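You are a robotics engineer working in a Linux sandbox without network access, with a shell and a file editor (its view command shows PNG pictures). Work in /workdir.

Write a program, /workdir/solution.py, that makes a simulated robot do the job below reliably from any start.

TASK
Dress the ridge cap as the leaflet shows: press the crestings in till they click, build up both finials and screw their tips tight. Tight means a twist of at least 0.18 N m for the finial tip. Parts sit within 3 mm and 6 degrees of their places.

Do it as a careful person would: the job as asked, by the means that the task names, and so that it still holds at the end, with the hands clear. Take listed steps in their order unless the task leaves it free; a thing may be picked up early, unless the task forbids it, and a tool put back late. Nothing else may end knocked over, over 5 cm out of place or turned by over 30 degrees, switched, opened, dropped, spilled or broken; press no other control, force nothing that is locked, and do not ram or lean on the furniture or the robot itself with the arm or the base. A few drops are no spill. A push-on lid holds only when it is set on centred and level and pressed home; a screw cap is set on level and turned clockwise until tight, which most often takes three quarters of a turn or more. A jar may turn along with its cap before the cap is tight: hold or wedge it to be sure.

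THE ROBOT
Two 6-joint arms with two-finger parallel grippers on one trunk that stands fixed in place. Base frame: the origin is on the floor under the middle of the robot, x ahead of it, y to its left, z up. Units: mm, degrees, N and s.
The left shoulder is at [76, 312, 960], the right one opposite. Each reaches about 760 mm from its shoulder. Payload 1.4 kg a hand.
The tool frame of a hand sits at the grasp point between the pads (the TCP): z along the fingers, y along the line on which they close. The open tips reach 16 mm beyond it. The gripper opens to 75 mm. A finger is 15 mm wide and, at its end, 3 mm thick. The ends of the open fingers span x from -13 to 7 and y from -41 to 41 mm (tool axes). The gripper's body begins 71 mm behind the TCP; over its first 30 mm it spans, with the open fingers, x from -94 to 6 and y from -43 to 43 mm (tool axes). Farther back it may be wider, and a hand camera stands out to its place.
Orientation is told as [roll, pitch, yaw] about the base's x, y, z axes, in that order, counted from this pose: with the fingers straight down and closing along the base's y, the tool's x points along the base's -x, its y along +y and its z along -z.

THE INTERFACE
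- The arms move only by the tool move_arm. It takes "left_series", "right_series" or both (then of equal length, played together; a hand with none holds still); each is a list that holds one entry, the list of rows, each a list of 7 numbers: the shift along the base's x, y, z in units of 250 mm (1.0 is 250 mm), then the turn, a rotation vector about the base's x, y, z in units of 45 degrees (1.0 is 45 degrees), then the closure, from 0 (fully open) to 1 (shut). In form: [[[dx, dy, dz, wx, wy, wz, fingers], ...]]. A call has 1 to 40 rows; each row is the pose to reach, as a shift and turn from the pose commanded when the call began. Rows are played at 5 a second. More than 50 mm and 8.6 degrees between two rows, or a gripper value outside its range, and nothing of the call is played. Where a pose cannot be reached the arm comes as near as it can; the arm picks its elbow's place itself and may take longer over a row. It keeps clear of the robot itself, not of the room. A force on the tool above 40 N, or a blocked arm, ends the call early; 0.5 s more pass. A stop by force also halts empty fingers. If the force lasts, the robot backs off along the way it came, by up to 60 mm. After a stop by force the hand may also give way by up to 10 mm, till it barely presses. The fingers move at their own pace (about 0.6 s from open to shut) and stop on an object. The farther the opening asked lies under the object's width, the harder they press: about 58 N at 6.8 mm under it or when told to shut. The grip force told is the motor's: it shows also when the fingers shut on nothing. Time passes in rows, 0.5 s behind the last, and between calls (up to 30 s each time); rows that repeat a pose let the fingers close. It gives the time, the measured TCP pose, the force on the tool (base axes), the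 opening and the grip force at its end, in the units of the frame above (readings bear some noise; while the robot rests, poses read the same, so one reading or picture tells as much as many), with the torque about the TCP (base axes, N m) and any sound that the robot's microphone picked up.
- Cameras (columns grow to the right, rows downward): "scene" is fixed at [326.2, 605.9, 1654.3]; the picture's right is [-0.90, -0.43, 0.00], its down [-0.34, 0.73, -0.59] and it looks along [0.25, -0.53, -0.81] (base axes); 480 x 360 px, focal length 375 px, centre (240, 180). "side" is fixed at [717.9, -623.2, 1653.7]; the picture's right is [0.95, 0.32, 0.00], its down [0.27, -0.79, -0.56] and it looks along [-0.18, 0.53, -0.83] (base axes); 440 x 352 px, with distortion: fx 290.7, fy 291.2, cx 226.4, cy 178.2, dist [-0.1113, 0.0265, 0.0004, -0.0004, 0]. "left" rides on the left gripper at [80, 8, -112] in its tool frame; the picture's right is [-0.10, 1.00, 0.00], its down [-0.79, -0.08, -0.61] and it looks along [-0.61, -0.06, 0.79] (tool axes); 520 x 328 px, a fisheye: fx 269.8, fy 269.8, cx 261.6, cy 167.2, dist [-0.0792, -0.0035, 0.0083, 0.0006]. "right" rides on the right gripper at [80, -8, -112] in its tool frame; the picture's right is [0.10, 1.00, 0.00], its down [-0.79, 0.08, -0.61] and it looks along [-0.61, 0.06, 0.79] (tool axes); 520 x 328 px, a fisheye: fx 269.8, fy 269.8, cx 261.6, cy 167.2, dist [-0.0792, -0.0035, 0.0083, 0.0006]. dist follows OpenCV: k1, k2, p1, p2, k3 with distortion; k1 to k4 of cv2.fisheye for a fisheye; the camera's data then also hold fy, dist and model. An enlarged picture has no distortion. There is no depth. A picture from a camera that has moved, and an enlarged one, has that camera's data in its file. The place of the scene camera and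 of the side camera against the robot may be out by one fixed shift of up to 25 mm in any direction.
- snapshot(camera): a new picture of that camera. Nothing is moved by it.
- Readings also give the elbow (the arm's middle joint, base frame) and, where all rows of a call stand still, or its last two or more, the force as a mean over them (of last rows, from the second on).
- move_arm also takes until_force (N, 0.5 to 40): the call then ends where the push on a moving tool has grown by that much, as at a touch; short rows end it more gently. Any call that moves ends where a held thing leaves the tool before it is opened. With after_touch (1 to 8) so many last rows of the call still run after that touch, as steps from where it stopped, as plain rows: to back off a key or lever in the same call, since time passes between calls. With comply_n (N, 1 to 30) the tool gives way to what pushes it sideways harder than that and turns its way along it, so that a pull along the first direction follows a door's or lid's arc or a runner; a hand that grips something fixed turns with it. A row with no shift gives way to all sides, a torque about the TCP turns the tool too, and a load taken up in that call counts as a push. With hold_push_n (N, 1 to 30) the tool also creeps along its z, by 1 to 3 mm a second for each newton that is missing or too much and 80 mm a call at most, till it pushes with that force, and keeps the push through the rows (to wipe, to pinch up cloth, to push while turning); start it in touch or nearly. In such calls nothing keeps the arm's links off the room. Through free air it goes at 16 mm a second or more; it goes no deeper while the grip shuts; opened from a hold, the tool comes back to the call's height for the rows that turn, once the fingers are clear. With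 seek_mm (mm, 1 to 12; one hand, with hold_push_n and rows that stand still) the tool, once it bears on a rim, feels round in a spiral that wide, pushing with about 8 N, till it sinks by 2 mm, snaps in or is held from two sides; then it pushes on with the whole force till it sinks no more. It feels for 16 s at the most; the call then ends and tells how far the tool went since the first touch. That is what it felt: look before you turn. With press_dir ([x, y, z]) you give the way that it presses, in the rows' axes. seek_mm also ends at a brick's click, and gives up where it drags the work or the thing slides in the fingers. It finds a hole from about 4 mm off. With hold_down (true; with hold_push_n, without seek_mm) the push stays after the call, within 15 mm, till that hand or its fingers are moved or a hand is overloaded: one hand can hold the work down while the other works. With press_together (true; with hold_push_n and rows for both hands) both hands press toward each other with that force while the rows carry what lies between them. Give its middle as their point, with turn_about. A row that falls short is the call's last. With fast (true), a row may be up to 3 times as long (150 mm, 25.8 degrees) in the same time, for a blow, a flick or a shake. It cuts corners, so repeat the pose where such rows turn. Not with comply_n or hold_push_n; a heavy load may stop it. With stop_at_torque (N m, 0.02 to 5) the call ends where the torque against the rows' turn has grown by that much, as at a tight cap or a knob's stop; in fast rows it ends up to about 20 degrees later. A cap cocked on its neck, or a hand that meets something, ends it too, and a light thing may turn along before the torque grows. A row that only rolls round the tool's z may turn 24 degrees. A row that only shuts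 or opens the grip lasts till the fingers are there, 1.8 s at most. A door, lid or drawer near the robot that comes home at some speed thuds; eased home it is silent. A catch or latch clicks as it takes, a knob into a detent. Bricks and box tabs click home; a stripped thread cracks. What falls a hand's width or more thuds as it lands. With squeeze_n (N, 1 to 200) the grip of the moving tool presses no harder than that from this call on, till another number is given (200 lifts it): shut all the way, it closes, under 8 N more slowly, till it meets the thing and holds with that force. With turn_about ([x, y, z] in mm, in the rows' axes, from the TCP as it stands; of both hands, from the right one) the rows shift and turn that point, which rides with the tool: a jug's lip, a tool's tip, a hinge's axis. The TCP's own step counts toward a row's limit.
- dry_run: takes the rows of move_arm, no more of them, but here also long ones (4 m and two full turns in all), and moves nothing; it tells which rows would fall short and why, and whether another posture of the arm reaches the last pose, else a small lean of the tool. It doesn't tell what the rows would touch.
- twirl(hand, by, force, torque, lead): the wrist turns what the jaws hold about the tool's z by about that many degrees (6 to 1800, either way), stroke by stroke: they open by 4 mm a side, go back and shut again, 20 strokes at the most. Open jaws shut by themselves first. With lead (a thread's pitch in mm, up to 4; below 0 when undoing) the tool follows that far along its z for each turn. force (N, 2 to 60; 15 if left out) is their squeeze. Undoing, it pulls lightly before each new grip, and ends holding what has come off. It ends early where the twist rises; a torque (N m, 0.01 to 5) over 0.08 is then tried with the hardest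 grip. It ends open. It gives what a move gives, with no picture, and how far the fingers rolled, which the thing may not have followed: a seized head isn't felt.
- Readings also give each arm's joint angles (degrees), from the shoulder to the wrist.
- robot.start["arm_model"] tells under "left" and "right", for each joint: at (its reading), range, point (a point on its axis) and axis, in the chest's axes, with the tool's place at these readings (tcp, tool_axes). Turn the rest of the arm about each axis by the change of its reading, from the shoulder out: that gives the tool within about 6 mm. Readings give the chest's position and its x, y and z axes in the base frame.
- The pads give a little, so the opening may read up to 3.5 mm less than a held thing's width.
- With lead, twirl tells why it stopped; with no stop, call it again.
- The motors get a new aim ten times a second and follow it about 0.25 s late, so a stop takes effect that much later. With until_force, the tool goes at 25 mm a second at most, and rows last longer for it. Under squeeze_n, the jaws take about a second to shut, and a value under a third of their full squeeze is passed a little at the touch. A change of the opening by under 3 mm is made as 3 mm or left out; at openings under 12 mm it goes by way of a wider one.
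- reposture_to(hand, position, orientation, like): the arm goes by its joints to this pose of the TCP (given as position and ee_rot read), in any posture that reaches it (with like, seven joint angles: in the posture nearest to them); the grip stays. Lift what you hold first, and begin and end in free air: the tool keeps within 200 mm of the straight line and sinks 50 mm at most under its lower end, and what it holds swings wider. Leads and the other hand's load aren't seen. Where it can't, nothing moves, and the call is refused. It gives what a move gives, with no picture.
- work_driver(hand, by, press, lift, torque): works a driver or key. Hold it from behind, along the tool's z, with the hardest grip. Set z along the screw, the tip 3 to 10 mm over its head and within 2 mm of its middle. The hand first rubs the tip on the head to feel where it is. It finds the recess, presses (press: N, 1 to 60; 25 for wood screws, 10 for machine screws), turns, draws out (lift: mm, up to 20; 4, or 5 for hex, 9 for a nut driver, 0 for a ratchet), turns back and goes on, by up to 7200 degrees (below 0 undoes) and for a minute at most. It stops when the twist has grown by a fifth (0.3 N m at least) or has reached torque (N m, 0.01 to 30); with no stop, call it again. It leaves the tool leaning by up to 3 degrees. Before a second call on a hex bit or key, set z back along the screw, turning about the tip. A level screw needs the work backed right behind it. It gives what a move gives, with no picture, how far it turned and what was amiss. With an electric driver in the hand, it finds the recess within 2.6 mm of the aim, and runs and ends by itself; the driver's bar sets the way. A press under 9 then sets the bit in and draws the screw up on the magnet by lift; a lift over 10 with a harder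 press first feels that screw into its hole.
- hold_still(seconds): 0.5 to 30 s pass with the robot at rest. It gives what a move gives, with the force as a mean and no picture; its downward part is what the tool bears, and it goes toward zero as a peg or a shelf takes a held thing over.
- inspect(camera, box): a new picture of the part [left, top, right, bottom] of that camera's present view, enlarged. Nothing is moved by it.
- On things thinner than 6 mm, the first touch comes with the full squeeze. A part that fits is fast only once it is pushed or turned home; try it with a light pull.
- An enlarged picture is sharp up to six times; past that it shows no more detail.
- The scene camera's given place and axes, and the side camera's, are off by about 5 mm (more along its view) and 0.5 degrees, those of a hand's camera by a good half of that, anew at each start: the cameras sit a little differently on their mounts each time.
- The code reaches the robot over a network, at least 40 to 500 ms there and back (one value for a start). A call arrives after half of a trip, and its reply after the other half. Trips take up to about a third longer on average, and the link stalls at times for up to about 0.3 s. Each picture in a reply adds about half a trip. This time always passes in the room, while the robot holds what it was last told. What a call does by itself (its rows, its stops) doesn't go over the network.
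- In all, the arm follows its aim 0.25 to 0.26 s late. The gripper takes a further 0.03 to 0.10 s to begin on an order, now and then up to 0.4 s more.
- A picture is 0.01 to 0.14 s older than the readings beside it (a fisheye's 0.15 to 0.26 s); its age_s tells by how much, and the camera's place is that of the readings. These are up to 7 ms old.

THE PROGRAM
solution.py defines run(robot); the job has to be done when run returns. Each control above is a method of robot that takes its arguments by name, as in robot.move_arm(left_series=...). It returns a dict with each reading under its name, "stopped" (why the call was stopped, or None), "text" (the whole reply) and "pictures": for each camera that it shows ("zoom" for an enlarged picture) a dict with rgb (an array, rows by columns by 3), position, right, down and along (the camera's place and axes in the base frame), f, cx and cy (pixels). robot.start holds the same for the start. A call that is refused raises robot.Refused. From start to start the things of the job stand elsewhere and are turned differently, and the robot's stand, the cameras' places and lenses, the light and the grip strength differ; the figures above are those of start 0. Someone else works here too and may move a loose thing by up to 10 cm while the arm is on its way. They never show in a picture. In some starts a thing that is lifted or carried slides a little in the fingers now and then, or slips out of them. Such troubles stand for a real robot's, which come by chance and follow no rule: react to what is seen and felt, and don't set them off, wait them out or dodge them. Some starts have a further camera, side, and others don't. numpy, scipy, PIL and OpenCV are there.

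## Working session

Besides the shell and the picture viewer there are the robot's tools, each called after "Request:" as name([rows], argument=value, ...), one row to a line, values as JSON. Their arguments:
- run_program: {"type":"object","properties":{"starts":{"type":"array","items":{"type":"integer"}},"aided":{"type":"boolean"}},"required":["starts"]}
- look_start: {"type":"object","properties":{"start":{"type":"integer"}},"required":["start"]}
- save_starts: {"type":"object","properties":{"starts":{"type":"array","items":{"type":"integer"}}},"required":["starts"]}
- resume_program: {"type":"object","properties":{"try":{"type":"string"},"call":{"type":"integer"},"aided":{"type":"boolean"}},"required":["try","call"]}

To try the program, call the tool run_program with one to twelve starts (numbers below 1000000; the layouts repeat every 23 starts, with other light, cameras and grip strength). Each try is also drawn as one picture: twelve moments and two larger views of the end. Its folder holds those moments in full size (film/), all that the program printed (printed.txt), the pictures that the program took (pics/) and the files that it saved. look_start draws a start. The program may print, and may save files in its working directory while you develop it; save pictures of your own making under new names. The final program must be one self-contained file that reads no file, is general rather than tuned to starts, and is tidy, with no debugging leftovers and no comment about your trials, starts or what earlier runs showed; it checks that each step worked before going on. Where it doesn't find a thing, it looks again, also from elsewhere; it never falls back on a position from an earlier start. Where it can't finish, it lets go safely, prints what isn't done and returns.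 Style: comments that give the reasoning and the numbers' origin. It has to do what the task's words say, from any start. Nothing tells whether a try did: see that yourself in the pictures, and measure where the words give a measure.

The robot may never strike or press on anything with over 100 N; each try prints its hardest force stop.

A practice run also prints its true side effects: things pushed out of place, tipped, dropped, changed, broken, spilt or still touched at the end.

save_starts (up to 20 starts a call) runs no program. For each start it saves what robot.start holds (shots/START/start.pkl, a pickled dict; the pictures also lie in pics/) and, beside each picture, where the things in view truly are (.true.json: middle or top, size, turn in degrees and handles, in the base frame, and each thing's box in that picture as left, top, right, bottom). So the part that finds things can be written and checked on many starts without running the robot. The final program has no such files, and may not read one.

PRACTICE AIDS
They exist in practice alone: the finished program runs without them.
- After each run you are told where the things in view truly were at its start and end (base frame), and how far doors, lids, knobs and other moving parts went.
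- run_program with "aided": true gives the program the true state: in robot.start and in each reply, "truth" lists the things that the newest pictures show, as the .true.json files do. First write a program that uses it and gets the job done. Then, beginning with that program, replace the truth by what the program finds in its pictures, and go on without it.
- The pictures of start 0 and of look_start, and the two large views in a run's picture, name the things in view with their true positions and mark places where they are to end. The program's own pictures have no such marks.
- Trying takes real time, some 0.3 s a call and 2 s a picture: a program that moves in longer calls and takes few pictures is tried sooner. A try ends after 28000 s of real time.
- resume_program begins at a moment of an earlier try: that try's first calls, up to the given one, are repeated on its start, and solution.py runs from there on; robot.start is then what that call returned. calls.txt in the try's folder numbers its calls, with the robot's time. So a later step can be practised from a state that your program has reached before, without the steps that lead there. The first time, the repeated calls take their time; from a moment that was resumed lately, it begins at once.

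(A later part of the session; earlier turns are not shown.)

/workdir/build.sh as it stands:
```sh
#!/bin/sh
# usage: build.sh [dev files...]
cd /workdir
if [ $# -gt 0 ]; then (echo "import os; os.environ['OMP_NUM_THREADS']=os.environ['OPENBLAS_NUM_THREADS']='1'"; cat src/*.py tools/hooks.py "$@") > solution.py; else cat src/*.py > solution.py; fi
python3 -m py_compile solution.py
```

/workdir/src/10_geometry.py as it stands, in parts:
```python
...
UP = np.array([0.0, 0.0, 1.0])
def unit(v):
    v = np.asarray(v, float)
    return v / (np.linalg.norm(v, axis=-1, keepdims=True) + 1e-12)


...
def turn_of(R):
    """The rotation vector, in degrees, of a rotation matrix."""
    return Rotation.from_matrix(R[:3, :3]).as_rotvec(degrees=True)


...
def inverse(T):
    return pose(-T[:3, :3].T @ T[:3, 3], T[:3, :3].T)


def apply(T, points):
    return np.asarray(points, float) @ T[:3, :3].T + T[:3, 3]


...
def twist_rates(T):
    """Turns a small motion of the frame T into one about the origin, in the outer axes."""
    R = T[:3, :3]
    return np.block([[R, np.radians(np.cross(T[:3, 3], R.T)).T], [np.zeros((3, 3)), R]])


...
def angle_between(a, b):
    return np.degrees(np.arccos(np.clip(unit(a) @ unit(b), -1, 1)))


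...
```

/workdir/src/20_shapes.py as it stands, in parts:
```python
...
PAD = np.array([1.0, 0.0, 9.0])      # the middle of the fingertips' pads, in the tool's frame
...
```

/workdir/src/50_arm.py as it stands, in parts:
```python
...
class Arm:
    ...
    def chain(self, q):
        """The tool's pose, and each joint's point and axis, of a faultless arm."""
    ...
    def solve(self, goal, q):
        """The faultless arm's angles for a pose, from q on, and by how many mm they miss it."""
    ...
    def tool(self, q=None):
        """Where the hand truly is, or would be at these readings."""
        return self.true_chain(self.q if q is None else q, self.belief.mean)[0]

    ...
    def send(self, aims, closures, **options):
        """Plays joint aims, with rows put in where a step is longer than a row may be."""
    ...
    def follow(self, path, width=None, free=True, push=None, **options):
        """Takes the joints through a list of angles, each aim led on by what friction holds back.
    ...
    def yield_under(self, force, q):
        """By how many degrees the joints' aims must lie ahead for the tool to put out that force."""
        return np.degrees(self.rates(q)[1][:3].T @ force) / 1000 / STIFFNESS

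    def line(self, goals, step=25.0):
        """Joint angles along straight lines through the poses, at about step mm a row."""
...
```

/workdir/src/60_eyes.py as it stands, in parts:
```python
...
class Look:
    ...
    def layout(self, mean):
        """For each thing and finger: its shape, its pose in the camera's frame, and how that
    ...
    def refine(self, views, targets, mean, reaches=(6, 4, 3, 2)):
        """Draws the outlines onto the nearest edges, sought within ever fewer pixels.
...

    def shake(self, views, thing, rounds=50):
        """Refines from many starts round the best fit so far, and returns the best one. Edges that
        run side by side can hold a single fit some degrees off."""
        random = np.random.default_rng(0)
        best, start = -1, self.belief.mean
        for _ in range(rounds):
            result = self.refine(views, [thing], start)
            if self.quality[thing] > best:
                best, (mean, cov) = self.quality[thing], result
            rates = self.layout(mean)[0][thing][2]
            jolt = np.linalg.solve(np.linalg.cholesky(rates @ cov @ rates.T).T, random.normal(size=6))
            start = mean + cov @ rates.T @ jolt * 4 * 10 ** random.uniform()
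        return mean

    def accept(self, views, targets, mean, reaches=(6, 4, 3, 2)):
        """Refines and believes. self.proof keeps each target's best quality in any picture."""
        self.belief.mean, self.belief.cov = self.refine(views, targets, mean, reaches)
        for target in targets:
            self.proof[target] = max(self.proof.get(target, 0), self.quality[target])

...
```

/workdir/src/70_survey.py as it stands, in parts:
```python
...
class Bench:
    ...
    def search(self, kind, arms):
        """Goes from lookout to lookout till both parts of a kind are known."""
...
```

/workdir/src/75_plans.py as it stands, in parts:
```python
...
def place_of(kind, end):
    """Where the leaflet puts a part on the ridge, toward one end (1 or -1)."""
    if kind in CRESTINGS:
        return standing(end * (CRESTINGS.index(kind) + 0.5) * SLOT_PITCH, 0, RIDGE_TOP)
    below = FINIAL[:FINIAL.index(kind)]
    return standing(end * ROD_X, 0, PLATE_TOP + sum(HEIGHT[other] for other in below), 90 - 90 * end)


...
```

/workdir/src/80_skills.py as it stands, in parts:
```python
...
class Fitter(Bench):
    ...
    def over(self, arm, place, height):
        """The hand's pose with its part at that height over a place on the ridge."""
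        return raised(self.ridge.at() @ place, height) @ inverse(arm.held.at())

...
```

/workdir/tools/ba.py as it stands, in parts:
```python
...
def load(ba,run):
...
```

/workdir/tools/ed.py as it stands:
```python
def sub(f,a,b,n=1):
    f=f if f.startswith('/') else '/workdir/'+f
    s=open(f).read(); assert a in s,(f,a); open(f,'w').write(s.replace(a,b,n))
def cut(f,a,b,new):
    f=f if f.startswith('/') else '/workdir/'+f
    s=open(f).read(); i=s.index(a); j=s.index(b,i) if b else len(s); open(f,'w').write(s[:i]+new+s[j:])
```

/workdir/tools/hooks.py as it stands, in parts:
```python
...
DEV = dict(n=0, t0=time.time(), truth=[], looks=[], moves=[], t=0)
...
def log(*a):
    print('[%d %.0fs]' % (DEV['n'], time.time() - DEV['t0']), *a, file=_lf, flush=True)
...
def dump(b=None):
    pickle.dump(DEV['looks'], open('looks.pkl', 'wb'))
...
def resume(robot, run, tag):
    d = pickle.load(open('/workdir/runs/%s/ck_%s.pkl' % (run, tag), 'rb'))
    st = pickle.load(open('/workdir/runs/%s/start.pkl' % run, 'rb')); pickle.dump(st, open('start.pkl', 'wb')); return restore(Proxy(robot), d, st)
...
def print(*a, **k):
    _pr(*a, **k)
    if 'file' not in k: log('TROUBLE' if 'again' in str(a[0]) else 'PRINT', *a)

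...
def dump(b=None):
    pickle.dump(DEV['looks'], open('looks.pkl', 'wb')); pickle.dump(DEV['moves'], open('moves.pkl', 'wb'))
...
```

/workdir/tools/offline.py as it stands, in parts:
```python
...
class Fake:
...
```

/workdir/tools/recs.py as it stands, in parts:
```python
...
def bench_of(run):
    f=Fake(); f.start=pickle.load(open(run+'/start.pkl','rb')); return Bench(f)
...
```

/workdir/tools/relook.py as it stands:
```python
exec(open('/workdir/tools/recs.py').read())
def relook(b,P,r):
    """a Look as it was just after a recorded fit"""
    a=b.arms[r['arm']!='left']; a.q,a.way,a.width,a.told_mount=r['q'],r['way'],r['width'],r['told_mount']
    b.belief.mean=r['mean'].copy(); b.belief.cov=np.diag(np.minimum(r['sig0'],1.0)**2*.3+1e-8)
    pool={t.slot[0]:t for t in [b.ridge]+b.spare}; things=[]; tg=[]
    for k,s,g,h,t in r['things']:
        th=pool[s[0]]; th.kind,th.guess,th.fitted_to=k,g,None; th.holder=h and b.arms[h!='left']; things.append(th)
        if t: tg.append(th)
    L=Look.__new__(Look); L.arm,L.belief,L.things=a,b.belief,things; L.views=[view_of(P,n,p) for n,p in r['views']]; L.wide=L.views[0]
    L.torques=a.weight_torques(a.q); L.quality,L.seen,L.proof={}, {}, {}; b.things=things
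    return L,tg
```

```bash
cd /workdir; cat > /tmp/bear.py <<'EOF'
exec(open('/workdir/tools/relook.py').read())
import time
Fake.Refused=Exception
D=pickle.load(open('/tmp/bear.pkl','rb'))
def setup(d):
    run,arm,r,P=d; b=bench_of(run); L,tg=relook(b,P,r)
    b.belief.mean=r['mean0'].copy(); b.belief.cov=np.diag(r['sig0']**2+1e-10)
    return b,L,tg[0]
def rel(L,t,m): return L.layout(m)[0][t][1]
def diff(A,B):
    E=inverse(A)@B; return np.r_[E[:3,3],turn_of(E)]
EOF
cat > /tmp/b1.py <<'EOF'
exec(open('/tmp/bear.py').read())
for name in ('060_start163','057_start117','043_start25'):
    d=next((d for d in D if name in d[0] and d[1]=='left'),None)
    if not d: continue
    b,L,t=setup(d); T0=rel(L,t,d[2]['mean']); print(name,'recorded',d[2]['quality'],'start',diff(T0,rel(L,t,b.belief.mean)))
    rates=L.layout(b.belief.mean)[0][t][2]; C=rates@b.belief.cov@rates.T
    Tm=rel(L,t,b.belief.mean); A=np.linalg.inv(twist_rates(Tm)); print(' prior sd',np.sqrt(np.diag(A@C@A.T)))
    m,cov=L.refine(L.views,[t],b.belief.mean); C=rates@cov@rates.T; print(' post sd',np.sqrt(np.diag(A@C@A.T)))
    rnd=np.random.default_rng(1); res=[]; t0=time.time()
    for k in range(150):
        jolt=np.linalg.solve(np.linalg.cholesky(C).T,rnd.normal(size=6)); s=4*10**rnd.uniform(0,1.4)
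        m2,_=L.refine(L.views,[t],m+cov@rates.T@jolt*s,(10,8,6,4,3,2)); res.append((L.quality[t],s,diff(T0,rel(L,t,m2))))
    res.sort(key=lambda r:-r[0]); print(' time',time.time()-t0)
    for q,s,e in res[:5]+res[10:60:15]: print('  %.2f %.0f'%(q,s),e)
EOF
python3 /tmp/b1.py
```

```text
060_start163 recorded {'ridge': np.float64(0.6631892697466467)} start [ 1.03  2.    2.88  0.07 -0.29  0.35]
 prior sd [31.91 34.08 25.38  3.09  2.63  5.68]
 post sd [0.18 0.39 0.4  0.29 0.1  0.09]
 time 6.5228869915008545
  0.66 4 [-0.07  0.28 -0.28  1.21  0.06  0.05]
  0.66 9 [-0.2  -0.08 -0.64  1.98  0.09  0.15]
  0.66 5 [-0.19  0.83  0.07  1.41  0.11 -0.06]
  0.65 7 [-0.01  0.29  0.37  0.05  0.07 -0.09]
  0.65 4 [-0.16  0.67 -0.05  1.5   0.12 -0.07]
  0.64 8 [-0.12  0.94  0.23  1.7   0.09 -0.14]
  0.62 89 [ 0.06  0.96  0.69  0.68  0.03 -0.03]
  0.47 9 [-4.45 -0.94 -0.9   0.22 -0.48  0.55]
  0.37 23 [-3.72  0.59 -1.84  0.35 -0.45  2.17]
057_start117 recorded {'ridge': np.float64(0.6374085684430514)} start [ 1.64  1.2   2.63 -1.97 -0.41  0.69]
 prior sd [31.77 33.99 25.33  3.08  2.64  5.68]
 post sd [0.26 0.47 0.48 0.26 0.12 0.11]
 time 6.727151870727539
  0.66 9 [-0.31 -1.07 -1.27  0.48  0.1   0.16]
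  0.65 7 [-0.32 -0.86 -0.59 -0.19  0.12 -0.11]
  0.64 4 [-0.37 -1.34 -1.24 -0.62  0.15  0.04]
  0.63 5 [-0.45 -0.96 -1.03 -0.45  0.15 -0.03]
  0.63 4 [-0.41 -1.11 -1.09 -0.36  0.17 -0.06]
  0.61 8 [-0.34 -0.69 -0.71 -0.5   0.14 -0.11]
  0.58 89 [ 0.61  0.13  0.69 -1.4  -0.21  0.31]
  0.45 9 [-0.02  1.92  2.2  -1.85  0.32  0.74]
  0.35 11 [11.7  -5.04 -2.78 -2.37 -1.36  0.82]
```

```bash
cd /workdir; cat > /tmp/b2.py <<'EOF'
exec(open('/tmp/bear.py').read())
for name in ('060_start163','057_start117'):
    d=next((d for d in D if name in d[0] and d[1]=='left'),None)
    b,L,t=setup(d); T0=rel(L,t,d[2]['mean'])
    m,cov=L.refine(L.views,[t],d[2]['mean']); rates=L.layout(m)[0][t][2]; A=np.linalg.inv(twist_rates(rel(L,t,m)))@rates
    G=cov@A[3:].T@np.linalg.inv(A[3:]@cov@A[3:].T); res=[]
    for g in product(range(-9,10,2),(-3,-1.5,0,1.5,3),(-3,-1.5,0,1.5,3)):
        m2,_=L.refine(L.views,[t],m+G@g,(10,8,6,4,3,2)); res.append((L.quality[t],g,diff(T0,rel(L,t,m2))))
    res.sort(key=lambda r:-r[0]); print(name)
    for q,s,e in res[:6]+res[10:70:20]: print('  %.2f'%q,s,e)
EOF
python3 /tmp/b2.py
```

```text
060_start163
  0.73 (9, 0, 0) [-0.36  0.31 -1.62  3.62  0.1   0.05]
  0.73 (7, 0, 0) [-0.29  0.57 -1.29  3.59  0.09  0.04]
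  0.72 (5, 0, 0) [-0.27  0.7  -1.01  3.44  0.09  0.02]
  0.72 (7, -1.5, 1.5) [-0.2   0.38 -1.38  3.54  0.02  0.11]
  0.70 (5, -1.5, 1.5) [-0.19  0.12 -1.37  3.18  0.03  0.09]
  0.69 (3, 0, 0) [-0.16  0.71 -0.22  2.51  0.07 -0.05]
  0.65 (9, 0, -1.5) [-1.19 -1.17 -3.02  3.59  0.44 -0.56]
  0.61 (-5, 1.5, -1.5) [-0.98 -1.71 -1.46  0.11  0.45 -0.58]
  0.57 (5, 1.5, 0) [-1.14 -1.1  -2.61  3.03  0.8  -0.26]
057_start117
  0.70 (5, -1.5, 1.5) [-0.35 -0.76 -1.95  1.67  0.06  0.17]
  0.70 (5, 0, 0) [-0.48 -0.7  -1.93  1.65  0.12  0.11]
  0.70 (7, 0, 0) [-0.5  -0.99 -2.27  1.66  0.13  0.12]
  0.70 (7, -1.5, 0) [-0.39 -0.9  -2.02  1.57  0.08  0.12]
  0.70 (3, 0, 0) [-0.45 -0.5  -1.56  1.47  0.13  0.08]
  0.70 (3, -1.5, 1.5) [-0.44 -1.04 -2.05  1.43  0.11  0.13]
  0.65 (3, 1.5, -1.5) [-0.82 -1.12 -1.9   0.96  0.3  -0.08]
  0.61 (-5, 0, 0) [-0.39 -2.01 -1.27 -1.66  0.17 -0.09]
  0.58 (-5, 1.5, 0) [-0.66 -3.33 -1.9  -1.45  0.3   0.14]
```

```bash
cd /workdir; cat > /tmp/b3.py <<'EOF'
exec(open('/tmp/bear.py').read())
out=[]; cache={}
for d in D[int(sys.argv[1])::2]:
    b,L,t=setup(d); looks=pickle.load(open(d[0]+'/looks.pkl','rb'))
    later=[r for r in looks if r['views'][0][0]<420][-1]; ml=later['mean'].copy(); a=L.arm; ml[a.wander]=0; ml[a.sway]=0
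    g0=t.guess; t.guess=later['things'][0][2]; Tref=rel(L,t,ml); t.guess=g0
    e0=diff(Tref,rel(L,t,d[2]['mean'])); q0=d[2]['quality']['ridge']
    m,cov=L.refine(L.views,[t],d[2]['mean']); rates=L.layout(m)[0][t][2]; A=np.linalg.inv(twist_rates(rel(L,t,m)))@rates
    G=cov@A[3]/(A[3]@cov@A[3]); res=[]
    for g in np.arange(-8,8.1,1):
        m2,_=L.refine(L.views,[t],m+G*g,(8,6,4,3,2)); res.append((L.quality[t],g,diff(Tref,rel(L,t,m2))))
    q,g,e=max(res,key=lambda r:r[0]); out.append((d[0][14:],d[1],q0,e0,q,e,Tref))
pickle.dump(out,open('/tmp/b3_%s.pkl'%sys.argv[1],'wb'))
EOF
python3 /tmp/b3.py 0 & python3 /tmp/b3.py 1; wait; python3 - <<'EOF'
import pickle,numpy as np
np.set_printoptions(precision=1,suppress=True,linewidth=200)
o=pickle.load(open('/tmp/b3_0.pkl','rb'))+pickle.load(open('/tmp/b3_1.pkl','rb'))
for k in (3,5):
    E=np.array([r[k] for r in o]); print('median',np.median(E,0),'p90',np.percentile(abs(E),90,axis=0))
for r in sorted(o,key=lambda r:-max(abs(r[3][3]),abs(r[5][3])))[:16]: print(r[0],r[1],'%.2f'%r[2],r[3][3:],'-> %.2f'%r[4],r[5][3:])
EOF
```

```text
median [-0.3 -0.4  0.9  0.2  0.  -0. ] p90 [2.3 2.1 2.  0.7 0.3 0.4]
median [-0.3 -0.6  0.8  0.2  0.  -0. ] p90 [2.2 2.2 1.9 0.8 0.3 0.4]
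060_start163 left 0.66 [ 0.2 -0.5  0. ] -> 0.75 [ 4.1 -0.5  0.1]
057_start117 left 0.64 [-1.4 -0.1 -0.3] -> 0.72 [ 0.5 -0.  -0.1]
060_start170 right 0.71 [-1.1 -0.1  0.1] -> 0.70 [-1.3 -0.2  0.2]
050_start71 left 0.71 [-1.2  0.2 -0.4] -> 0.79 [ 0.3  0.1 -0.3]
059_start140 right 0.75 [ 1.2 -0.2 -0.2] -> 0.76 [ 1.2 -0.3 -0.1]
050_start74 right 0.74 [-0.9 -0.2  0.3] -> 0.72 [-1.1 -0.1  0.2]
060_start164 right 0.72 [-1.  -0.1  0.2] -> 0.71 [-1.  -0.1  0.3]
057_start124 right 0.78 [-0.7 -0.1  0.2] -> 0.74 [-1.  -0.1  0.2]
060_start166 right 0.71 [-0.8 -0.2  0.1] -> 0.71 [-1.  -0.2  0.1]
046_start51 right 0.70 [-0.7  0.   0.3] -> 0.69 [-0.9  0.   0.3]
059_start143 right 0.68 [-0.9 -0.1  0. ] -> 0.69 [-0.9 -0.3  0.1]
050_start73 right 0.78 [-0.7 -0.1  0.2] -> 0.76 [-0.9 -0.2  0.3]
059_start147 right 0.73 [-0.4 -0.2 -0.1] -> 0.70 [-0.8 -0.2 -0.1]
050_start72 right 0.74 [-0.8 -0.2  0.3] -> 0.76 [-0.8 -0.2  0.4]
057_start118 right 0.76 [-0.6 -0.2  0. ] -> 0.74 [-0.8 -0.2  0.1]
057_start120 right 0.77 [-0.6 -0.2  0.5] -> 0.73 [-0.8 -0.1  0.5]
```

```bash
cd /workdir; grep -n "moves" tools/hooks.py | cut -c1-330; python3 - <<'EOF'
import pickle,numpy as np
np.set_printoptions(precision=1,suppress=True,linewidth=200)
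m=pickle.load(open('runs/060_start161/moves.pkl','rb')); print(type(m[0]), m[0].keys() if isinstance(m[0],dict) else len(m[0]))
EOF
sed -n 200,217p runs/060_start161/calls.txt | tr '\n' ';'
```

```text
5:DEV = dict(n=0, t0=time.time(), truth=[], looks=[], moves=[], t=0)
139:    DEV['moves'].append(dict(n=DEV['n'], arm=self.name, by=f.f_code.co_name, q0=q0, a0=a0, aims=np.array(aims), q=self.q.copy(), done=r, held=self.held and self.held.kind, free=L.get('free'), path=np.array(L['path']) if 'path' in L else None,
144:    pickle.dump(DEV['looks'], open('looks.pkl', 'wb')); pickle.dump(DEV['moves'], open('moves.pkl', 'wb'))
<class 'dict'> dict_keys(['n', 'arm', 'by', 'q0', 'a0', 'aims', 'q', 'done', 'held', 'free', 'path', 'tq', 'unit', 'F', 'M', 't', 'w', 'tool'])
200 255.7 s inspect;201 258.1 s move_arm;202 259.2 s move_arm;203 260.5 s move_arm;204 263.3 s move_arm;205 264.5 s move_arm;206 266.6 s move_arm;207 267.6 s reposture_to;208 269.2 s move_arm;209 271.2 s move_arm;210 272.3 s reposture_to;211 274.6 s move_arm;212 276.7 s move_arm;213 277.8 s reposture_to;214 280.2 s move_arm;215 282.3 s move_arm;216 283.4 s reposture_to;217 285.4 s move_arm;
```

```bash
cd /workdir; cat > /tmp/p1.py <<'EOF'
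import pickle,glob,re,numpy as np,collections
np.set_printoptions(precision=1,suppress=True,linewidth=200)
m=pickle.load(open('runs/060_start161/moves.pkl','rb'))
for r in m:
    if 200<=r['n']<=218 or 366<=r['n']<=373: print(r['n'],r['by'],r['done'],'F',np.array(r['F']),'w',r['w'],r['tool'][:3,3],'q',r['q']-r['q0'])
C=collections.Counter(); per=collections.defaultdict(list)
for d in sorted(glob.glob('runs/04[36]_start*')+glob.glob('runs/05[07]_start*')+glob.glob('runs/060_start*')):
    try: m=pickle.load(open(d+'/moves.pkl','rb'))
    except: continue
    k=0;last=-9
    for r in m:
        if r['by']=='press' and len(r['aims'])==8: k+=1; last=r['n']; kind=r['held']
        elif k and r['by'] not in('press',): per[d[5:]].append(k); C[kind,k]+=1; k=0
print(sorted(C.items()))
print(' '.join('%s:%s'%(k.replace('_start','/'),''.join(map(str,v))) for k,v in per.items() if max(v)>1))
EOF
python3 /tmp/p1.py
```

```text
201 follow True F [-2.8  2.1  0.7] w 20.5 [654.   32.9 860.3] q [ 0.1  1.2  0.1 -1.3 -0.1 -0.2]
202 follow True F [-2.3  0.6 -0.2] w 20.5 [653.5  36.2 852.8] q [-0.2  0.8 -0.4  0.6  0.2  0.1]
203 follow True F [ 2.  -0.4  1. ] w 20.5 [652.4  32.6 851.6] q [ 0.1  0.1  0.  -0.2 -0.3  0. ]
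204 press True F [-0.8  0.2  1.7] w 20.5 [651.8  34.  851.5] q [ 0.  -0.7  1.8 -1.7  0.   0. ]
205 follow True F [-2.4  0.5  2.2] w 20.5 [652.6  36.2 850.8] q [-0.2  0.2 -0.3  0.3  0.1 -0.1]
206 press False F [-2.8  2.1  0.2] w 20.5 [646.2  34.  851.6] q [ 0.2 -2.   3.9 -2.5 -0.5  0.2]
208 follow True F [-2.8  1.3  3.4] w 20.5 [650.8  35.5 851.1] q [-0.3  2.1 -4.9  4.4  0.  -0.4]
209 press False F [ 5.1 -1.5  1.3] w 20.5 [640.6  34.6 842.1] q [ 0.2 -2.   5.9 -3.8 -0.8  0.6]
211 follow True F [-4.5  2.2  3.5] w 20.5 [651.   34.2 850.5] q [-0.2  2.3 -6.4  4.2  0.6 -0.3]
212 press False F [ 3.3 -1.3  1.4] w 20.8 [637.8  34.7 840.4] q [ 0.1 -2.7  7.1 -3.9 -1.4  1. ]
214 follow True F [-4.9  1.1  2.5] w 20.5 [650.9  34.5 849.5] q [-0.4  2.4 -6.5  3.4  0.6 -0.8]
215 press False F [ 3.7 -1.6  0.9] w 20.5 [634.8  36.1 840.1] q [ 0.  -3.7  9.1 -5.2 -1.9  1.3]
217 follow True F [-3.7  3.  -1.3] w 21.1 [634.7  37.7 955.5] q [ -0.1  -5.3 -17.   22.7   0.2   0.1]
218 follow True F [-2.7  2.6 -2.3] w 20.8 [651.5  32.6 956.9] q [  0.5   6.8 -12.    4.2   3.   -1.6]
367 follow True F [-0.7 -0.6  1.2] w 20.5 [656.8  32.8 861.7] q [-0.1  1.4  0.5 -2.4 -0.1  0.1]
368 follow True F [ 1.8 -0.8  0.6] w 20.5 [653.   34.9 852.3] q [-0.1  0.4  0.4  0.7 -0.4  0.1]
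369 follow True F [0.1 0.6 1.4] w 20.5 [652.4  33.5 852.2] q [ 0.1 -0.   0.1 -0.2  0.1 -0.1]
370 press True F [-2.2  0.9  0.2] w 20.5 [652.6  35.4 851.9] q [-0.2 -0.2  0.4 -0.2 -0.3 -0.1]
371 follow True F [-5.2  3.   2.4] w 20.5 [652.9  32.6 851.4] q [ 0.3  0.4 -0.5 -0.1  0.3  0.1]
372 press False F [-0.7  1.4 -0.2] w 20.5 [651.   36.8 848. ] q [-0.2 -1.6  4.7 -4.5 -0.4 -0.2]
[(('clover', 1), 124), (('lily', 1), 98), (('ring', 1), 86)]
```

```bash
cd /workdir; cat > /tmp/p1.py <<'EOF'
import pickle,glob,re,numpy as np,collections
np.set_printoptions(precision=1,suppress=True,linewidth=200)
C=collections.Counter(); per=collections.defaultdict(list); mv=collections.defaultdict(list)
for d in sorted(glob.glob('runs/04[36]_start*')+glob.glob('runs/05[07]_start*')+glob.glob('runs/060_start*')):
    try: m=pickle.load(open(d+'/moves.pkl','rb'))
    except: continue
    ps=[(r,p) for p,r in zip(m,m[1:]) if r['by']=='press' and len(r['aims'])==8]; groups=[]
    for r,p in ps:
        if groups and r['n']-groups[-1][-1][0]['n']<=4: groups[-1].append((r,p))
        else: groups.append([(r,p)])
    for g in groups:
        per[d[5:]].append(len(g)); C[g[0][0]['held'],len(g)]+=1
        for k,(r,p) in enumerate(g): mv[k,k==len(g)-1,r['done']].append(np.r_[r['tool'][:3,3]-p['tool'][:3,3],r['q0'][2]])
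print(sorted(C.items()))
print(' '.join('%s:%s'%(k.replace('_start','/'),''.join(map(str,v))) for k,v in per.items() if max(v)>2))
for k in sorted(mv): print('press',k[0],'last' if k[1] else 'more','done' if k[2] else 'blocked',len(mv[k]),'median',np.median(mv[k],0),'min',np.min(mv[k],0),'max',np.max(mv[k],0))
print(per['060_start161'])
EOF
python3 /tmp/p1.py
```

```text
[(('clover', 1), 45), (('clover', 2), 15), (('clover', 3), 8), (('clover', 5), 5), (('lily', 1), 45), (('lily', 2), 16), (('lily', 3), 7), (('ring', 1), 49), (('ring', 2), 14), (('ring', 3), 3)]
050/72:121311 050/76:123211 050/79:211311 057/116:311211 057/118:111231 057/119:131112 057/121:321121 057/122:311312 060/161:11552 060/163:21555 060/164:113311 060/166:133111 060/167:312131 060/168:111331 060/171:312211
press 0 more blocked 1 median [-28.   13.2 -59.7  64.2] min [-28.   13.2 -59.7  64.2] max [-28.   13.2 -59.7  64.2]
press 0 more done 67 median [-0.3  0.2 -0.  61.7] min [-25.4  -3.6 -49.4  24.3] max [ 1.6 10.9  1.2 80.5]
press 0 last blocked 3 median [-0.7  0.6 -1.3 55.5] min [-1.5  0.4 -5.5 50.4] max [ 1.6  1.3 -0.8 58.6]
press 0 last done 136 median [-0.4  0.2 -1.2 60.9] min [-2.1 -3.9 -4.5 50.2] max [ 2.5  4.6  0.3 84.1]
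press 1 more blocked 19 median [-3.3 -0.8 -2.2 61.5] min [-40.   -3.8 -54.3   9.7] max [ 3.  17.7 25.4 65.1]
press 1 more done 4 median [-14.4   4.4 -20.9  63.4] min [-28.7  -0.7 -46.3  60.8] max [-0.7 12.4 -0.5 65.5]
press 1 last blocked 42 median [-1.9 -0.5 -3.2 62. ] min [-5.9 -3.4 -7.7 54.5] max [-0.   4.2 -0.9 80.3]
press 1 last done 3 median [-0.7  1.9 -1.  62. ] min [-1.5 -0.5 -3.6 60.2] max [-0.5  2.2 -0.8 80.1]
press 2 more blocked 5 median [-40.3  15.3 -53.6  63.4] min [-49.2  -0.9 -56.2  22.3] max [-10.3  19.5  -9.   64.7]
press 2 last blocked 18 median [-5.2 -0.  -6.5 61.5] min [ -7.5  -6.9 -11.2  57.6] max [-3.   4.  -2.1 65.4]
press 3 more blocked 5 median [-44.9  18.9 -50.5  62.6] min [-47.6   0.6 -55.4  23.2] max [-13.2  21.6 -10.1  64.9]
press 4 last blocked 5 median [-58.5  24.8 -56.9  63.2] min [-108.6    1.6 -121.1   22.8] max [-16.1  28.8  -9.5  65.2]
[1, 1, 5, 5, 2]
```

```bash
cd /workdir; sed -n 54,83p tools/hooks.py | cut -c1-240; sed -n 128,163p tools/hooks.py | cut -c1-240; sed -n 179,200p tools/hooks.py | cut -c1-240; cat tools/x1.py
```

```text
    return best
def report(b, truth=None):
    for t in b.things:
        T = t.at(); r = truth_of(t, truth)
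        log('   ', t.kind, T[:3, 3], 'yaw %.1f' % heading(T[:3, 0]), '' if r is None or np.linalg.norm(r[0]) > 60 else ('err', r[0], r[1]['yaw']))
    for a in b.arms:
        m = b.belief.mean; log(a.name, 'off', m[a.offset], 'sag', m[a.sag], 'play', m[a.play], 'base', m[a.base], 'mount', m[a.mount], 'lead', a.lead, a.droop)
def dump(b=None):
    pickle.dump(DEV['looks'], open('looks.pkl', 'wb'))
def save(b, tag):
    rs = [a.robot for a in b.arms]; rp = [a.reply for a in b.arms]
    for a in b.arms: a.robot = None; a.reply = {k: v for k, v in a.reply.items() if k != 'pictures'}
    d = dict(belief=(b.belief.mean, b.belief.cov), emptied=b.emptied, n=DEV['n'],
             arms=[{k: v for k, v in vars(a).items() if k not in ('belief', 'robot', 'held', 'other')} for a in b.arms],
             things=[(t.slot[0], {k: v for k, v in vars(t).items() if k not in ('belief', 'holder', 'fitted_to')}, t.holder and t.holder.name or (t.fitted_to and 'ridge')) for t in b.things])
    pickle.dump(d, open('ck_%s.pkl' % tag, 'wb')); log('CHECKPOINT', tag, DEV['n'])
    for a, r, p in zip(b.arms, rs, rp): a.robot, a.reply = r, p
def restore(robot, d, start):
    keep = robot.start; robot.start = start; b = Fitter(robot); robot.start = keep
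    b.belief.mean, b.belief.cov = d['belief']; b.emptied = d['emptied']; DEV['n'] = d['n']
    for a, v in zip(b.arms, d['arms']): vars(a).update(v)
    pool = {t.slot[0]: t for t in [b.ridge] + b.spare}
    for s, v, h in d['things']:
        t = pool.pop(s); vars(t).update(v); b.things.append(t)
        if h == 'ridge': t.fitted_to = b.ridge
        if h == 'ridge': t.credit = 1.0
        for a in b.arms:
            if a.name == h: t.holder, a.held = a, t
    b.spare = list(pool.values())
    return b
trace(Bench, 'identify', lambda b, r, look, px: log('  ident', r and (r.kind, r.at()[:3, 3].round(), '%.2f' % look.quality[r]), look.on_level(px, 25).round()))
trace(Arm, 'sync', lambda a, r: log('  sync', a.name, a.aim_known))
_pr = print
def print(*a, **k):
    _pr(*a, **k)
    if 'file' not in k: log('TROUBLE' if 'again' in str(a[0]) else 'PRINT', *a)

_snd = Arm.send
def _sn(self, aims, closures, **o):
    q0, a0 = self.q.copy(), self.aim.copy(); r = _snd(self, aims, closures, **o)
    import sys; f = sys._getframe(1); L = f.f_locals
    DEV['moves'].append(dict(n=DEV['n'], arm=self.name, by=f.f_code.co_name, q0=q0, a0=a0, aims=np.array(aims), q=self.q.copy(), done=r, held=self.held and self.held.kind, free=L.get('free'), path=np.array(L['path']) if 'path' in L else Non
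        tq=self.weight_torques(self.q), unit=self.yield_under(UP, self.q), F=self.reply[self.name + '_contact_force'], M=self.reply[self.name + '_ft_torque'], t=self.reply['t'], w=self.width, tool=self.tool()))
    return r
Arm.send = _sn
def dump(b=None):
    pickle.dump(DEV['looks'], open('looks.pkl', 'wb')); pickle.dump(DEV['moves'], open('moves.pkl', 'wb'))
# ---- truth watch: a thing is new if nothing of its name has been seen within 4 mm of there
SEEN = {}
def watch(truth):
    held = [a.held.kind for a in DEV['b'].arms if a.held] if DEV.get('b') else []
    for d in truth:
        c = np.array(d['centre']); L = SEEN.setdefault(d['name'], [])
        if not L or min(np.linalg.norm(c - e) for e in L) > 4:
            if DEV['n'] > 80 and not any(h in d['name'].replace('cresting', '') for h in held): log('MOVED', d['name'], c, 'yaw', d['yaw'], 'tilt', d.get('tilt'))
            L.append(c)
_pg = Proxy.__getattr__
def _g(s, name):
    f = _pg(s, name)
    def g(**k):
        r = f(**k)
        if r.get('truth'): watch(r['truth'])
        return r
    return g
Proxy.__getattr__ = _g
_bi = Bench.__init__
def fitted(b, kind, end): return any(t.kind == kind and t.fitted_to and np.sign(t.guess[0, 3]) == end for t in b.things)
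def go_on(b, kinds=CRESTINGS + FINIAL):
    for kind in kinds:
        for end in (1, -1):
            if not fitted(b, kind, end): b.fill(kind, end)
def few_strokes(n):
    global STROKES; STROKES = n; f = Fitter.screw
    def g(*a):
        try: f(*a)
        except Trouble as e:
            if 'tight' not in str(e): raise
    Fitter.screw = g
_run = run
def run(robot):
    try: pickle.dump(dict(robot.start), open('start.pkl', 'wb')); _run(Proxy(robot))
    except Exception: log(traceback.format_exc())
    finally: dump()
trace(Fitter, 'rake', lambda b, r, t, p, *a: log('RAKED', p.part.at()[:3, 3], heading(p.part.at()[:3, 0]), tru(p.part)), lambda b, t, p, *a: (log('RAKE', p.cost, p.part.at()[:3, 3], heading(p.part.at()[:3, 0])), save(b, 'rake%d' % DEV['n'])
```

```bash
cd /workdir; cat > tools/x13.py <<'EOF'
def at202(robot):
    b = resume(robot, '060_start161', 'trouble215'); a = b.arms[0]; DEV['n'] = 202
    r = next(r for r in pickle.load(open('/workdir/runs/060_start161/moves.pkl', 'rb')) if r['n'] == 202)
    a.q, a.aim, a.aim_known, a.sounds = r['q'], r['aims'][-1], True, ''
    return b, a
def tell(a, tag):
    T = a.tool(); tr = [(d['name'][:6], d['centre'], d.get('tilt')) for d in DEV['truth'] if d['centre'][0] > 620 and abs(d['centre'][1] - 5) < 40 and 'crest' in d['name']]
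    log(tag, 'pad', apply(T, PAD).round(1), 'lean %.1f' % angle_between(T[:3, 2], -UP), 'F', a.reply['left_contact_force'], 'lag', a.aim - a.q, 'w', a.width, tr, a.sounds)
def _run(robot):
    b, a = at202(robot); place = place_of('clover', 1)
    a.follow(a.line([b.over(a, place, 2)], 3), free=False, push=-3 * UP); tell(a, 'pre')
    q0 = a.q.copy()
    for f in (8, 14, 19, 23, 27, 30, 33, 36, 39):
        done = a.send([q0 + a.yield_under(-f * UP, q0)], [1], fast=True); tell(a, 'f%d' % f)
        a.robot.inspect(camera='left', box=[160, 60, 360, 260])
        if not done or 'snap' in a.sounds: break
EOF
./build.sh tools/x13.py
```

```text
(no output)
```

Request:
resume_program(try="060_start161", call=202, aided=true)

```text
start 161: the program ran to its end; ended at 264 s after 5 calls; force stops 0; side effects: ridge clover0 is still touched; picture: runs/061_start161/film.png
truly, at the start (base frame, mm): end hood middle [773.0, 346.0, 767.0], turned 68.0 degrees; weather washer middle [454.0, 254.0, 744.0], turned 76.0 degrees; finial pedestal middle [571.0, 234.0, 758.0], turned 84.0 degrees; finial globe middle [560.0, 321.0, 762.0], turned 56.0 degrees; finial collar middle [453.0, 318.0, 746.0], turned 77.0 degrees; end hood middle [676.0, -370.0, 767.0], turned -94.0 degrees; weather washer middle [650.0, -468.0, 744.0], turned -98.0 degrees; finial pedestal middle [459.0, -441.0, 758.0], turned -117.0 degrees; finial globe middle [574.0, -339.0, 762.0], turned -76.0 degrees; finial collar middle [494.0, -323.0, 746.0], turned -77.0 degrees; lily cresting middle [527.0, 68.0, 793.0], turned -97.0 degrees; clover cresting middle [518.0, -4.0, 783.0], turned -97.0 degrees; ring cresting middle [536.0, 139.0, 774.0], turned -97.0 degrees; finial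 tip middle [538.0, 441.0, 779.0], turned -117.0 degrees; lily cresting middle [514.0, -238.0, 793.0], turned -99.0 degrees; clover cresting middle [537.0, -96.0, 783.0], turned -99.0 degrees
truly, at the end (base frame, mm): end hood middle [773.0, 346.0, 767.0], turned 68.0 degrees; weather washer middle [454.0, 254.0, 744.0], turned 76.0 degrees; finial pedestal middle [571.0, 234.0, 758.0], turned 84.0 degrees; finial globe middle [560.0, 321.0, 762.0], turned 56.0 degrees; finial collar middle [453.0, 318.0, 746.0], turned 77.0 degrees; end hood middle [676.0, -370.0, 767.0], turned -94.0 degrees; weather washer middle [650.0, -468.0, 744.0], turned -98.0 degrees; finial pedestal middle [459.0, -441.0, 758.0], turned -117.0 degrees; finial globe middle [574.0, -339.0, 762.0], turned -76.0 degrees; finial collar middle [494.0, -323.0, 746.0], turned -77.0 degrees; lily cresting middle [670.0, -25.0, 825.0], turned -91.0 degrees; clover cresting middle [669.0, 25.0, 817.0], turned -90.0 degrees; ring cresting middle [535.0, 138.0, 774.0], turned -98.0 degrees; finial tip middle [538.0, 441.0, 779.0], turned -117.0 degrees; lily cresting middle [670.0, -75.0, 825.0], turned -90.0 degrees; clover cresting middle [537.0, -96.0, 783.0], turned -99.0 degrees
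```

```bash
cd /workdir; cut -c1-230 runs/061_start161/log.txt | sed 's/  */ /g'; ls runs/061_start161/pics | tr '\n' ' '
```

```text
[203 159s] MOVED lily cresting [670. -25. 825.] yaw -91.0 tilt 0
[203 159s] MOVED lily cresting [670. -75. 825.] yaw -90.0 tilt 0
[204 159s] pre pad [659.9 34.2 845.4] lean 56.0 F [2.3, -0.5, 3.1] lag [-0.43 1.16 2.08 0.86 -1.04 -0.95] w 20.5 [('lily c', [670.0, -25.0, 825.0], 0), ('clover', [669.0, 25.0, 817.0], 1)] 
[206 161s] f8 pad [658.8 34.2 842.4] lean 55.6 F [-2.6, 1.9, 7.8] lag [-0.01 3.63 2.29 7.39 -1.25 -0.1 ] w 20.5 [('lily c', [670.0, -25.0, 825.0], 0), ('clover', [669.0, 25.0, 817.0], 1)] 
[209 163s] EXTRA {'stopped in row 1 (left hand)': 'the arm was blocked; the commanded pose is now the measured one'}
[210 163s] EXTRA {'stopped in row 1 (left hand)': 'the arm was blocked; the commanded pose is now the measured one'}
[210 163s] f14 pad [659.4 33. 845.9] lean 56.2 F [-0.9, 1.1, 2.3] lag [0. 0. 0. 0. 0. 0.] w 20.5 [('lily c', [670.0, -25.0, 825.0], 0), ('clover', [669.0, 25.0, 817.0], 1)] 
239_zoom.json 239_zoom.png 241_zoom.json 241_zoom.png 
```

```bash
cd /workdir; cat > /tmp/p2.py <<'EOF'
exec(open('/workdir/tools/relook.py').read())
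Fake.Refused=Exception
b=bench_of('/workdir/runs/060_start161'); a=b.arms[0]
print(a.limits)
m=pickle.load(open('runs/060_start161/moves.pkl','rb'))
for r in m:
    if 203<=r['n']<=216 or 370<=r['n']<=372:
        T=r['tool']; print(r['n'],r['by'],apply(T,PAD).round(1),'lean %.1f'%angle_between(T[:3,2],-UP),'q',r['q'].round(1),'M',r['M'],'t',r['t'])
        if r['by']=='press':
            A=a.chain(r['aims'][2])[0]; B=a.chain(r['q0'])[0]; print('     aim',r['aims'][2].round(0),(A-B)[:3,3].round(0),turn_of(A@inverse(B)).round(0),'ik back',a.solve(A,r['q0'])[0].round(0))
EOF
python3 /tmp/p2.py
```

```text
[[-148.  -88.    2.  -88.    2. -118.]
 [ 173.  118.  175.   88.  178.  118.]]
203 follow [659.3  32.8 845.7] lean 56.0 q [ 29.7  60.   58.2   6.6 114.7  21.8] M [0.02, -0.01, 0.06] t 260.5
204 press [658.7  34.2 845.7] lean 56.5 q [ 29.7  59.3  60.    4.9 114.8  21.8] M [-0.01, -0.04, 0.01] t 263.3
     aim [ 30.  70.  65.  27. 111.  21.] [-130.   62. -183.] [16. 34. -3.] ik back [ 30.  70.  65.  27. 111.  21.]
205 follow [659.5  36.4 845. ] lean 56.4 q [ 29.5  59.5  59.7   5.2 114.9  21.7] M [-0.05, -0.05, 0.03] t 264.5
206 press [653.2  34.1 845.8] lean 56.8 q [ 29.7  57.5  63.7   2.7 114.4  22. ] M [-0.03, 0.1, 0.0] t 266.6
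     aim [ 30.  72.  68.  30. 110.  21.] [-168.   81. -211.] [20. 42. -3.] ik back [ 30.  72.  68.  30. 110.  21.]
208 follow [657.6  35.7 845.1] lean 55.4 q [ 29.4  59.6  58.8   7.  114.5  21.6] M [-0.07, 0.12, 0.02] t 269.2
209 press [647.4  34.7 836.2] lean 55.2 q [ 29.7  57.6  64.6   3.2 113.7  22.2] M [0.02, 0.13, 0.07] t 271.2
     aim [ 29.  75.  68.  36. 109.  21.] [-205.   98. -229.] [23. 50. -3.] ik back [ 29.  75.  68.  36. 109.  21.]
211 follow [657.8  34.4 844.6] lean 55.3 q [ 29.4  59.9  58.2   7.4 114.3  21.9] M [-0.07, 0.1, 0.02] t 274.6
212 press [644.5  34.7 834.4] lean 54.4 q [ 29.5  57.2  65.3   3.6 112.9  22.9] M [-0.08, 0.14, 0.14] t 276.7
     aim [ 29.  77.  69.  41. 108.  21.] [-244.  118. -245.] [26. 58. -3.] ik back [ 29.  77.  69.  41. 108.  21.]
214 follow [657.7  34.6 843.6] lean 55.1 q [ 29.2  59.6  58.8   7.  113.5  22.1] M [-0.13, 0.06, -0.01] t 280.2
215 press [641.6  35.9 834. ] lean 54.3 q [ 29.2  55.9  67.9   1.8 111.6  23.4] M [-0.41, -0.19, -0.03] t 282.3
     aim [ 29.  79.  72.  46. 107.  21.] [-285.  137. -254.] [29. 66. -3.] ik back [ 29.  79.  72.  46. 107.  21.]
370 press [659.5  35.5 846.1] lean 56.0 q [ 29.3  59.1  59.9   5.4 113.8  22.3] M [-0.03, -0.1, 0.01] t 509.6
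     aim [ 30.  70.  66.  26. 110.  22.] [-131.   63. -184.] [16. 34. -3.] ik back [ 30.  70.  66.  26. 110.  22.]
371 follow [659.8  32.7 845.6] lean 56.2 q [ 29.6  59.5  59.4   5.3 114.1  22.4] M [0.05, 0.08, -0.05] t 511.0
372 press [658.   36.8 842.3] lean 57.3 q [ 29.4  57.9  64.1   0.9 113.7  22.3] M [0.12, 0.03, 0.15] t 513.1
     aim [ 30.  72.  68.  31. 110.  22.] [-169.   82. -212.] [20. 42. -3.] ik back [ 30.  72.  68.  31. 110.  22.]
```

```bash
cd /workdir; python3 - <<'EOF'
s=open('tools/x13.py').read()
s=s[:s.index('def _run')]+'''def _run(robot):
    b, a = at202(robot._r); place = place_of('clover', 1)
    out = unit((a.tool()[:3, 3] - a.points[0]) * (1, 1, 0))
    for force, bias in product((22, 27, 32, 37, 42), (0.1, 0.2, 0.3)):
        a.follow(a.line([b.over(a, place, 2)], 3), free=False, push=-3 * UP); p0 = apply(a.tool(), PAD)
        aims = [a.q + a.yield_under(f * (bias * out - UP), a.q) for f in (6, 6, force, force, force, 8, 5, 3)]
        done = a.send(aims, [1] * len(aims), fast=True); tell(a, 'f%d b%.1f d %s' % (force, bias, (apply(a.tool(), PAD) - p0).round(1)))
        if 'snap' in a.sounds: break
'''
open('tools/x13.py','w').write(s)
EOF
./build.sh tools/x13.py
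```

```text
(no output)
```

Request:
resume_program(try="060_start161", call=202, aided=true)

```text
start 161: the program ran to its end; ended at 271 s after 6 calls; force stops 0; side effects: ridge clover0 is still touched; picture: runs/062_start161/film.png
truly, at the start (base frame, mm): end hood middle [773.0, 346.0, 767.0], turned 68.0 degrees; weather washer middle [454.0, 254.0, 744.0], turned 76.0 degrees; finial pedestal middle [571.0, 234.0, 758.0], turned 84.0 degrees; finial globe middle [560.0, 321.0, 762.0], turned 56.0 degrees; finial collar middle [453.0, 318.0, 746.0], turned 77.0 degrees; end hood middle [676.0, -370.0, 767.0], turned -94.0 degrees; weather washer middle [650.0, -468.0, 744.0], turned -98.0 degrees; finial pedestal middle [459.0, -441.0, 758.0], turned -117.0 degrees; finial globe middle [574.0, -339.0, 762.0], turned -76.0 degrees; finial collar middle [494.0, -323.0, 746.0], turned -77.0 degrees; lily cresting middle [527.0, 68.0, 793.0], turned -97.0 degrees; clover cresting middle [518.0, -4.0, 783.0], turned -97.0 degrees; ring cresting middle [536.0, 139.0, 774.0], turned -97.0 degrees; finial tip middle [538.0, 441.0, 779.0], turned -117.0 degrees; lily cresting middle [514.0, -238.0, 793.0], turned -99.0 degrees; clover cresting middle [537.0, -96.0, 783.0], turned -99.0 degrees
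truly, at the end (base frame, mm): end hood middle [773.0, 346.0, 767.0], turned 68.0 degrees; weather washer middle [454.0, 254.0, 744.0], turned 76.0 degrees; finial pedestal middle [571.0, 234.0, 758.0], turned 84.0 degrees; finial globe middle [560.0, 321.0, 762.0], turned 56.0 degrees; finial collar middle [453.0, 318.0, 746.0], turned 77.0 degrees; end hood middle [676.0, -370.0, 767.0], turned -94.0 degrees; weather washer middle [650.0, -468.0, 744.0], turned -98.0 degrees; finial pedestal middle [459.0, -441.0, 758.0], turned -117.0 degrees; finial globe middle [574.0, -339.0, 762.0], turned -76.0 degrees; finial collar middle [494.0, -323.0, 746.0], turned -77.0 degrees; lily cresting middle [670.0, -25.0, 825.0], turned -91.0 degrees; clover cresting middle [670.0, 25.0, 816.0], turned -90.0 degrees; ring cresting middle [535.0, 138.0, 774.0], turned -98.0 degrees; finial tip middle [538.0, 441.0, 779.0], turned -117.0 degrees; lily cresting middle [670.0, -75.0, 825.0], turned -90.0 degrees; clover cresting middle [537.0, -96.0, 783.0], turned -99.0 degrees
```

```bash
cd /workdir; grep -E "\] f[0-9]|Error" runs/062_start161/log.txt | sed 's/  */ /g; s/pad.*lean/lean/; s/F \[.*w /w /; s/\.0\b//g' | cut -c1-190
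```

```text
[204 4s] f22 b0.1 d [-0.6 0.1 0.1] lean 56.5 w 20.5 [('lily c', [670, -25, 825], 0), ('clover', [669, 25, 817], 2)] 
[206 8s] f22 b0.2 d [-1.4 -2.7 0.7] lean 56.6 w 20.5 [('lily c', [670, -25, 825], 0), ('clover', [669, 25, 817], 1)] 
[208 13s] f22 b0.3 d [-0.6 -3.9 -0.7] lean 56 w 20.5 [('lily c', [670, -25, 825], 0), ('clover', [670, 25, 816], 0)] snap
```

```bash
cd /workdir; PYTHONPATH=tools python3 - <<'EOF'
from ed import *
cut('src/60_eyes.py', "    def shake(self", "    def accept(self", '''    def shake(self, views, ridge, rounds=90):
        """Refines from many starts round the best fit so far, and returns the best one.

        Edges that run side by side can hold a single fit some degrees off, above all in the roll
        about the ridge's length. So every other start differs by just such a roll.
        """
        random = np.random.default_rng(0)
        best, start = -1, self.belief.mean
        for k in range(rounds):
            result = self.refine(views, [ridge], start, (8, 6, 4, 3, 2))
            if self.quality[ridge] > best:
                best, (mean, cov) = self.quality[ridge], result
            _, T, rates = self.layout(mean)[0][ridge]
            if k % 2:
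                roll = T[:3, 0] @ rates[3:]
                start = mean + cov @ roll / (roll @ cov @ roll) * random.uniform(-7, 7)
            else:
                jolt = np.linalg.solve(np.linalg.cholesky(rates @ cov @ rates.T).T, random.normal(size=6))
                start = mean + cov @ rates.T @ jolt * 4 * 10 ** random.uniform()
        return mean

''')
EOF
sed -n '/def shake/,/def accept/p' src/60_eyes.py | tail -5; cat > /tmp/b4.py <<'EOF'
exec(open('/tmp/bear.py').read())
out=[]
for d in D[int(sys.argv[1])::2]:
    b,L,t=setup(d); looks=pickle.load(open(d[0]+'/looks.pkl','rb'))
    later=[r for r in looks if r['views'][0][0]<420][-1]; ml=later['mean'].copy(); a=L.arm; ml[a.wander]=0; ml[a.sway]=0
    g0=t.guess; t.guess=later['things'][0][2]; Tref=rel(L,t,ml); t.guess=g0
    e0=diff(Tref,rel(L,t,d[2]['mean'])); q0=d[2]['quality']['ridge']
    m=L.shake(L.views,t); m,_=L.refine(L.views,[t],m,(3,2)); out.append((d[0][14:],d[1],q0,e0,L.quality[t],diff(Tref,rel(L,t,m)),Tref))
pickle.dump(out,open('/tmp/b3_%s.pkl'%sys.argv[1],'wb'))
EOF
cat > /tmp/b5.py <<'EOF'
import pickle,numpy as np
np.set_printoptions(precision=1,suppress=True,linewidth=200)
o=pickle.load(open('/tmp/b3_0.pkl','rb'))+pickle.load(open('/tmp/b3_1.pkl','rb'))
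for k in (3,5):
    E=np.array([r[k] for r in o]); print('median',np.median(E,0),'p90',np.percentile(abs(E),90,axis=0))
for r in sorted(o,key=lambda r:-max(abs(r[3][3]),abs(r[5][3])))[:7]: print(r[0],r[1],'%.2f'%r[2],r[3][3:],'-> %.2f'%r[4],r[5][3:])
print(sorted(round(float(r[4]),2) for r in o)[:10])
EOF
python3 /tmp/b4.py 0 & python3 /tmp/b4.py 1; wait; python3 /tmp/b5.py
```

```text
                jolt = np.linalg.solve(np.linalg.cholesky(rates @ cov @ rates.T).T, random.normal(size=6))
                start = mean + cov @ rates.T @ jolt * 4 * 10 ** random.uniform()
        return mean

    def accept(self, views, targets, mean, reaches=(6, 4, 3, 2)):
median [-0.3 -0.4  0.9  0.2  0.  -0. ] p90 [2.3 2.1 2.  0.7 0.3 0.4]
median [-0.3 -0.5  0.8  0.2  0.  -0. ] p90 [2.2 2.1 1.9 0.8 0.3 0.4]
060_start163 left 0.66 [ 0.2 -0.5  0. ] -> 0.74 [ 4.1 -0.5  0.1]
057_start117 left 0.64 [-1.4 -0.1 -0.3] -> 0.72 [ 0.5 -0.  -0.2]
060_start170 right 0.71 [-1.1 -0.1  0.1] -> 0.70 [-1.3 -0.2  0.2]
050_start71 left 0.71 [-1.2  0.2 -0.4] -> 0.80 [ 0.5  0.1 -0.3]
059_start140 right 0.75 [ 1.2 -0.2 -0.2] -> 0.75 [ 1.2 -0.2 -0.2]
060_start164 right 0.72 [-1.  -0.1  0.2] -> 0.70 [-1.1 -0.2  0.3]
057_start124 right 0.78 [-0.7 -0.1  0.2] -> 0.75 [-1.  -0.1  0.2]
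[0.69, 0.7, 0.7, 0.7, 0.7, 0.71, 0.71, 0.71, 0.72, 0.72]
```

```bash
cd /workdir; python3 - <<'EOF'
import glob,re
for d in sorted(glob.glob('runs/04[36]_start*')+glob.glob('runs/05[07]_start*')+glob.glob('runs/060_start*')):
    L=[l for l in open(d+'/log.txt') if '  fit' not in l]
    for i,l in enumerate(L):
        if "isn't in the hand" in l and 'TROUBLE' in l:
            prev=[p for p in L[:i] if re.search('PLAN|TAKEN|LINED|ENTER|LOWER',p)][-1].split()
            ex=[p for p in L[max(0,i-4):i] if 'left the tool' in p]
            print(d[5:],l.split()[0],l.split()[-5],'after',prev[0],prev[2],re.search(r'row \d+',ex[0])[0] if ex else '-')
EOF
```

```text
043_start29 [638 washer after [621 PLAN -
043_start7 [669 globe after [650 PLAN row 7
046_start51 [505 washer after [504 TAKEN row 7
046_start52 [444 hood after [426 PLAN row 7
046_start55 [600 hood after [599 TAKEN row 6
050_start70 [723 globe after [722 TAKEN row 6
050_start73 [590 hood after [588 TAKEN row 1
050_start74 [411 hood after [410 TAKEN row 6
050_start74 [450 hood after [449 TAKEN row 6
050_start80 [616 pedestal after [598 PLAN row 7
050_start80 [645 pedestal after [627 PLAN row 7
057_start124 [704 pedestal after [703 TAKEN row 5
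060_start165 [332 ring after [313 PLAN row 6
060_start166 [421 hood after [420 TAKEN row 5
060_start170 [784 globe after [783 TAKEN row 4
```

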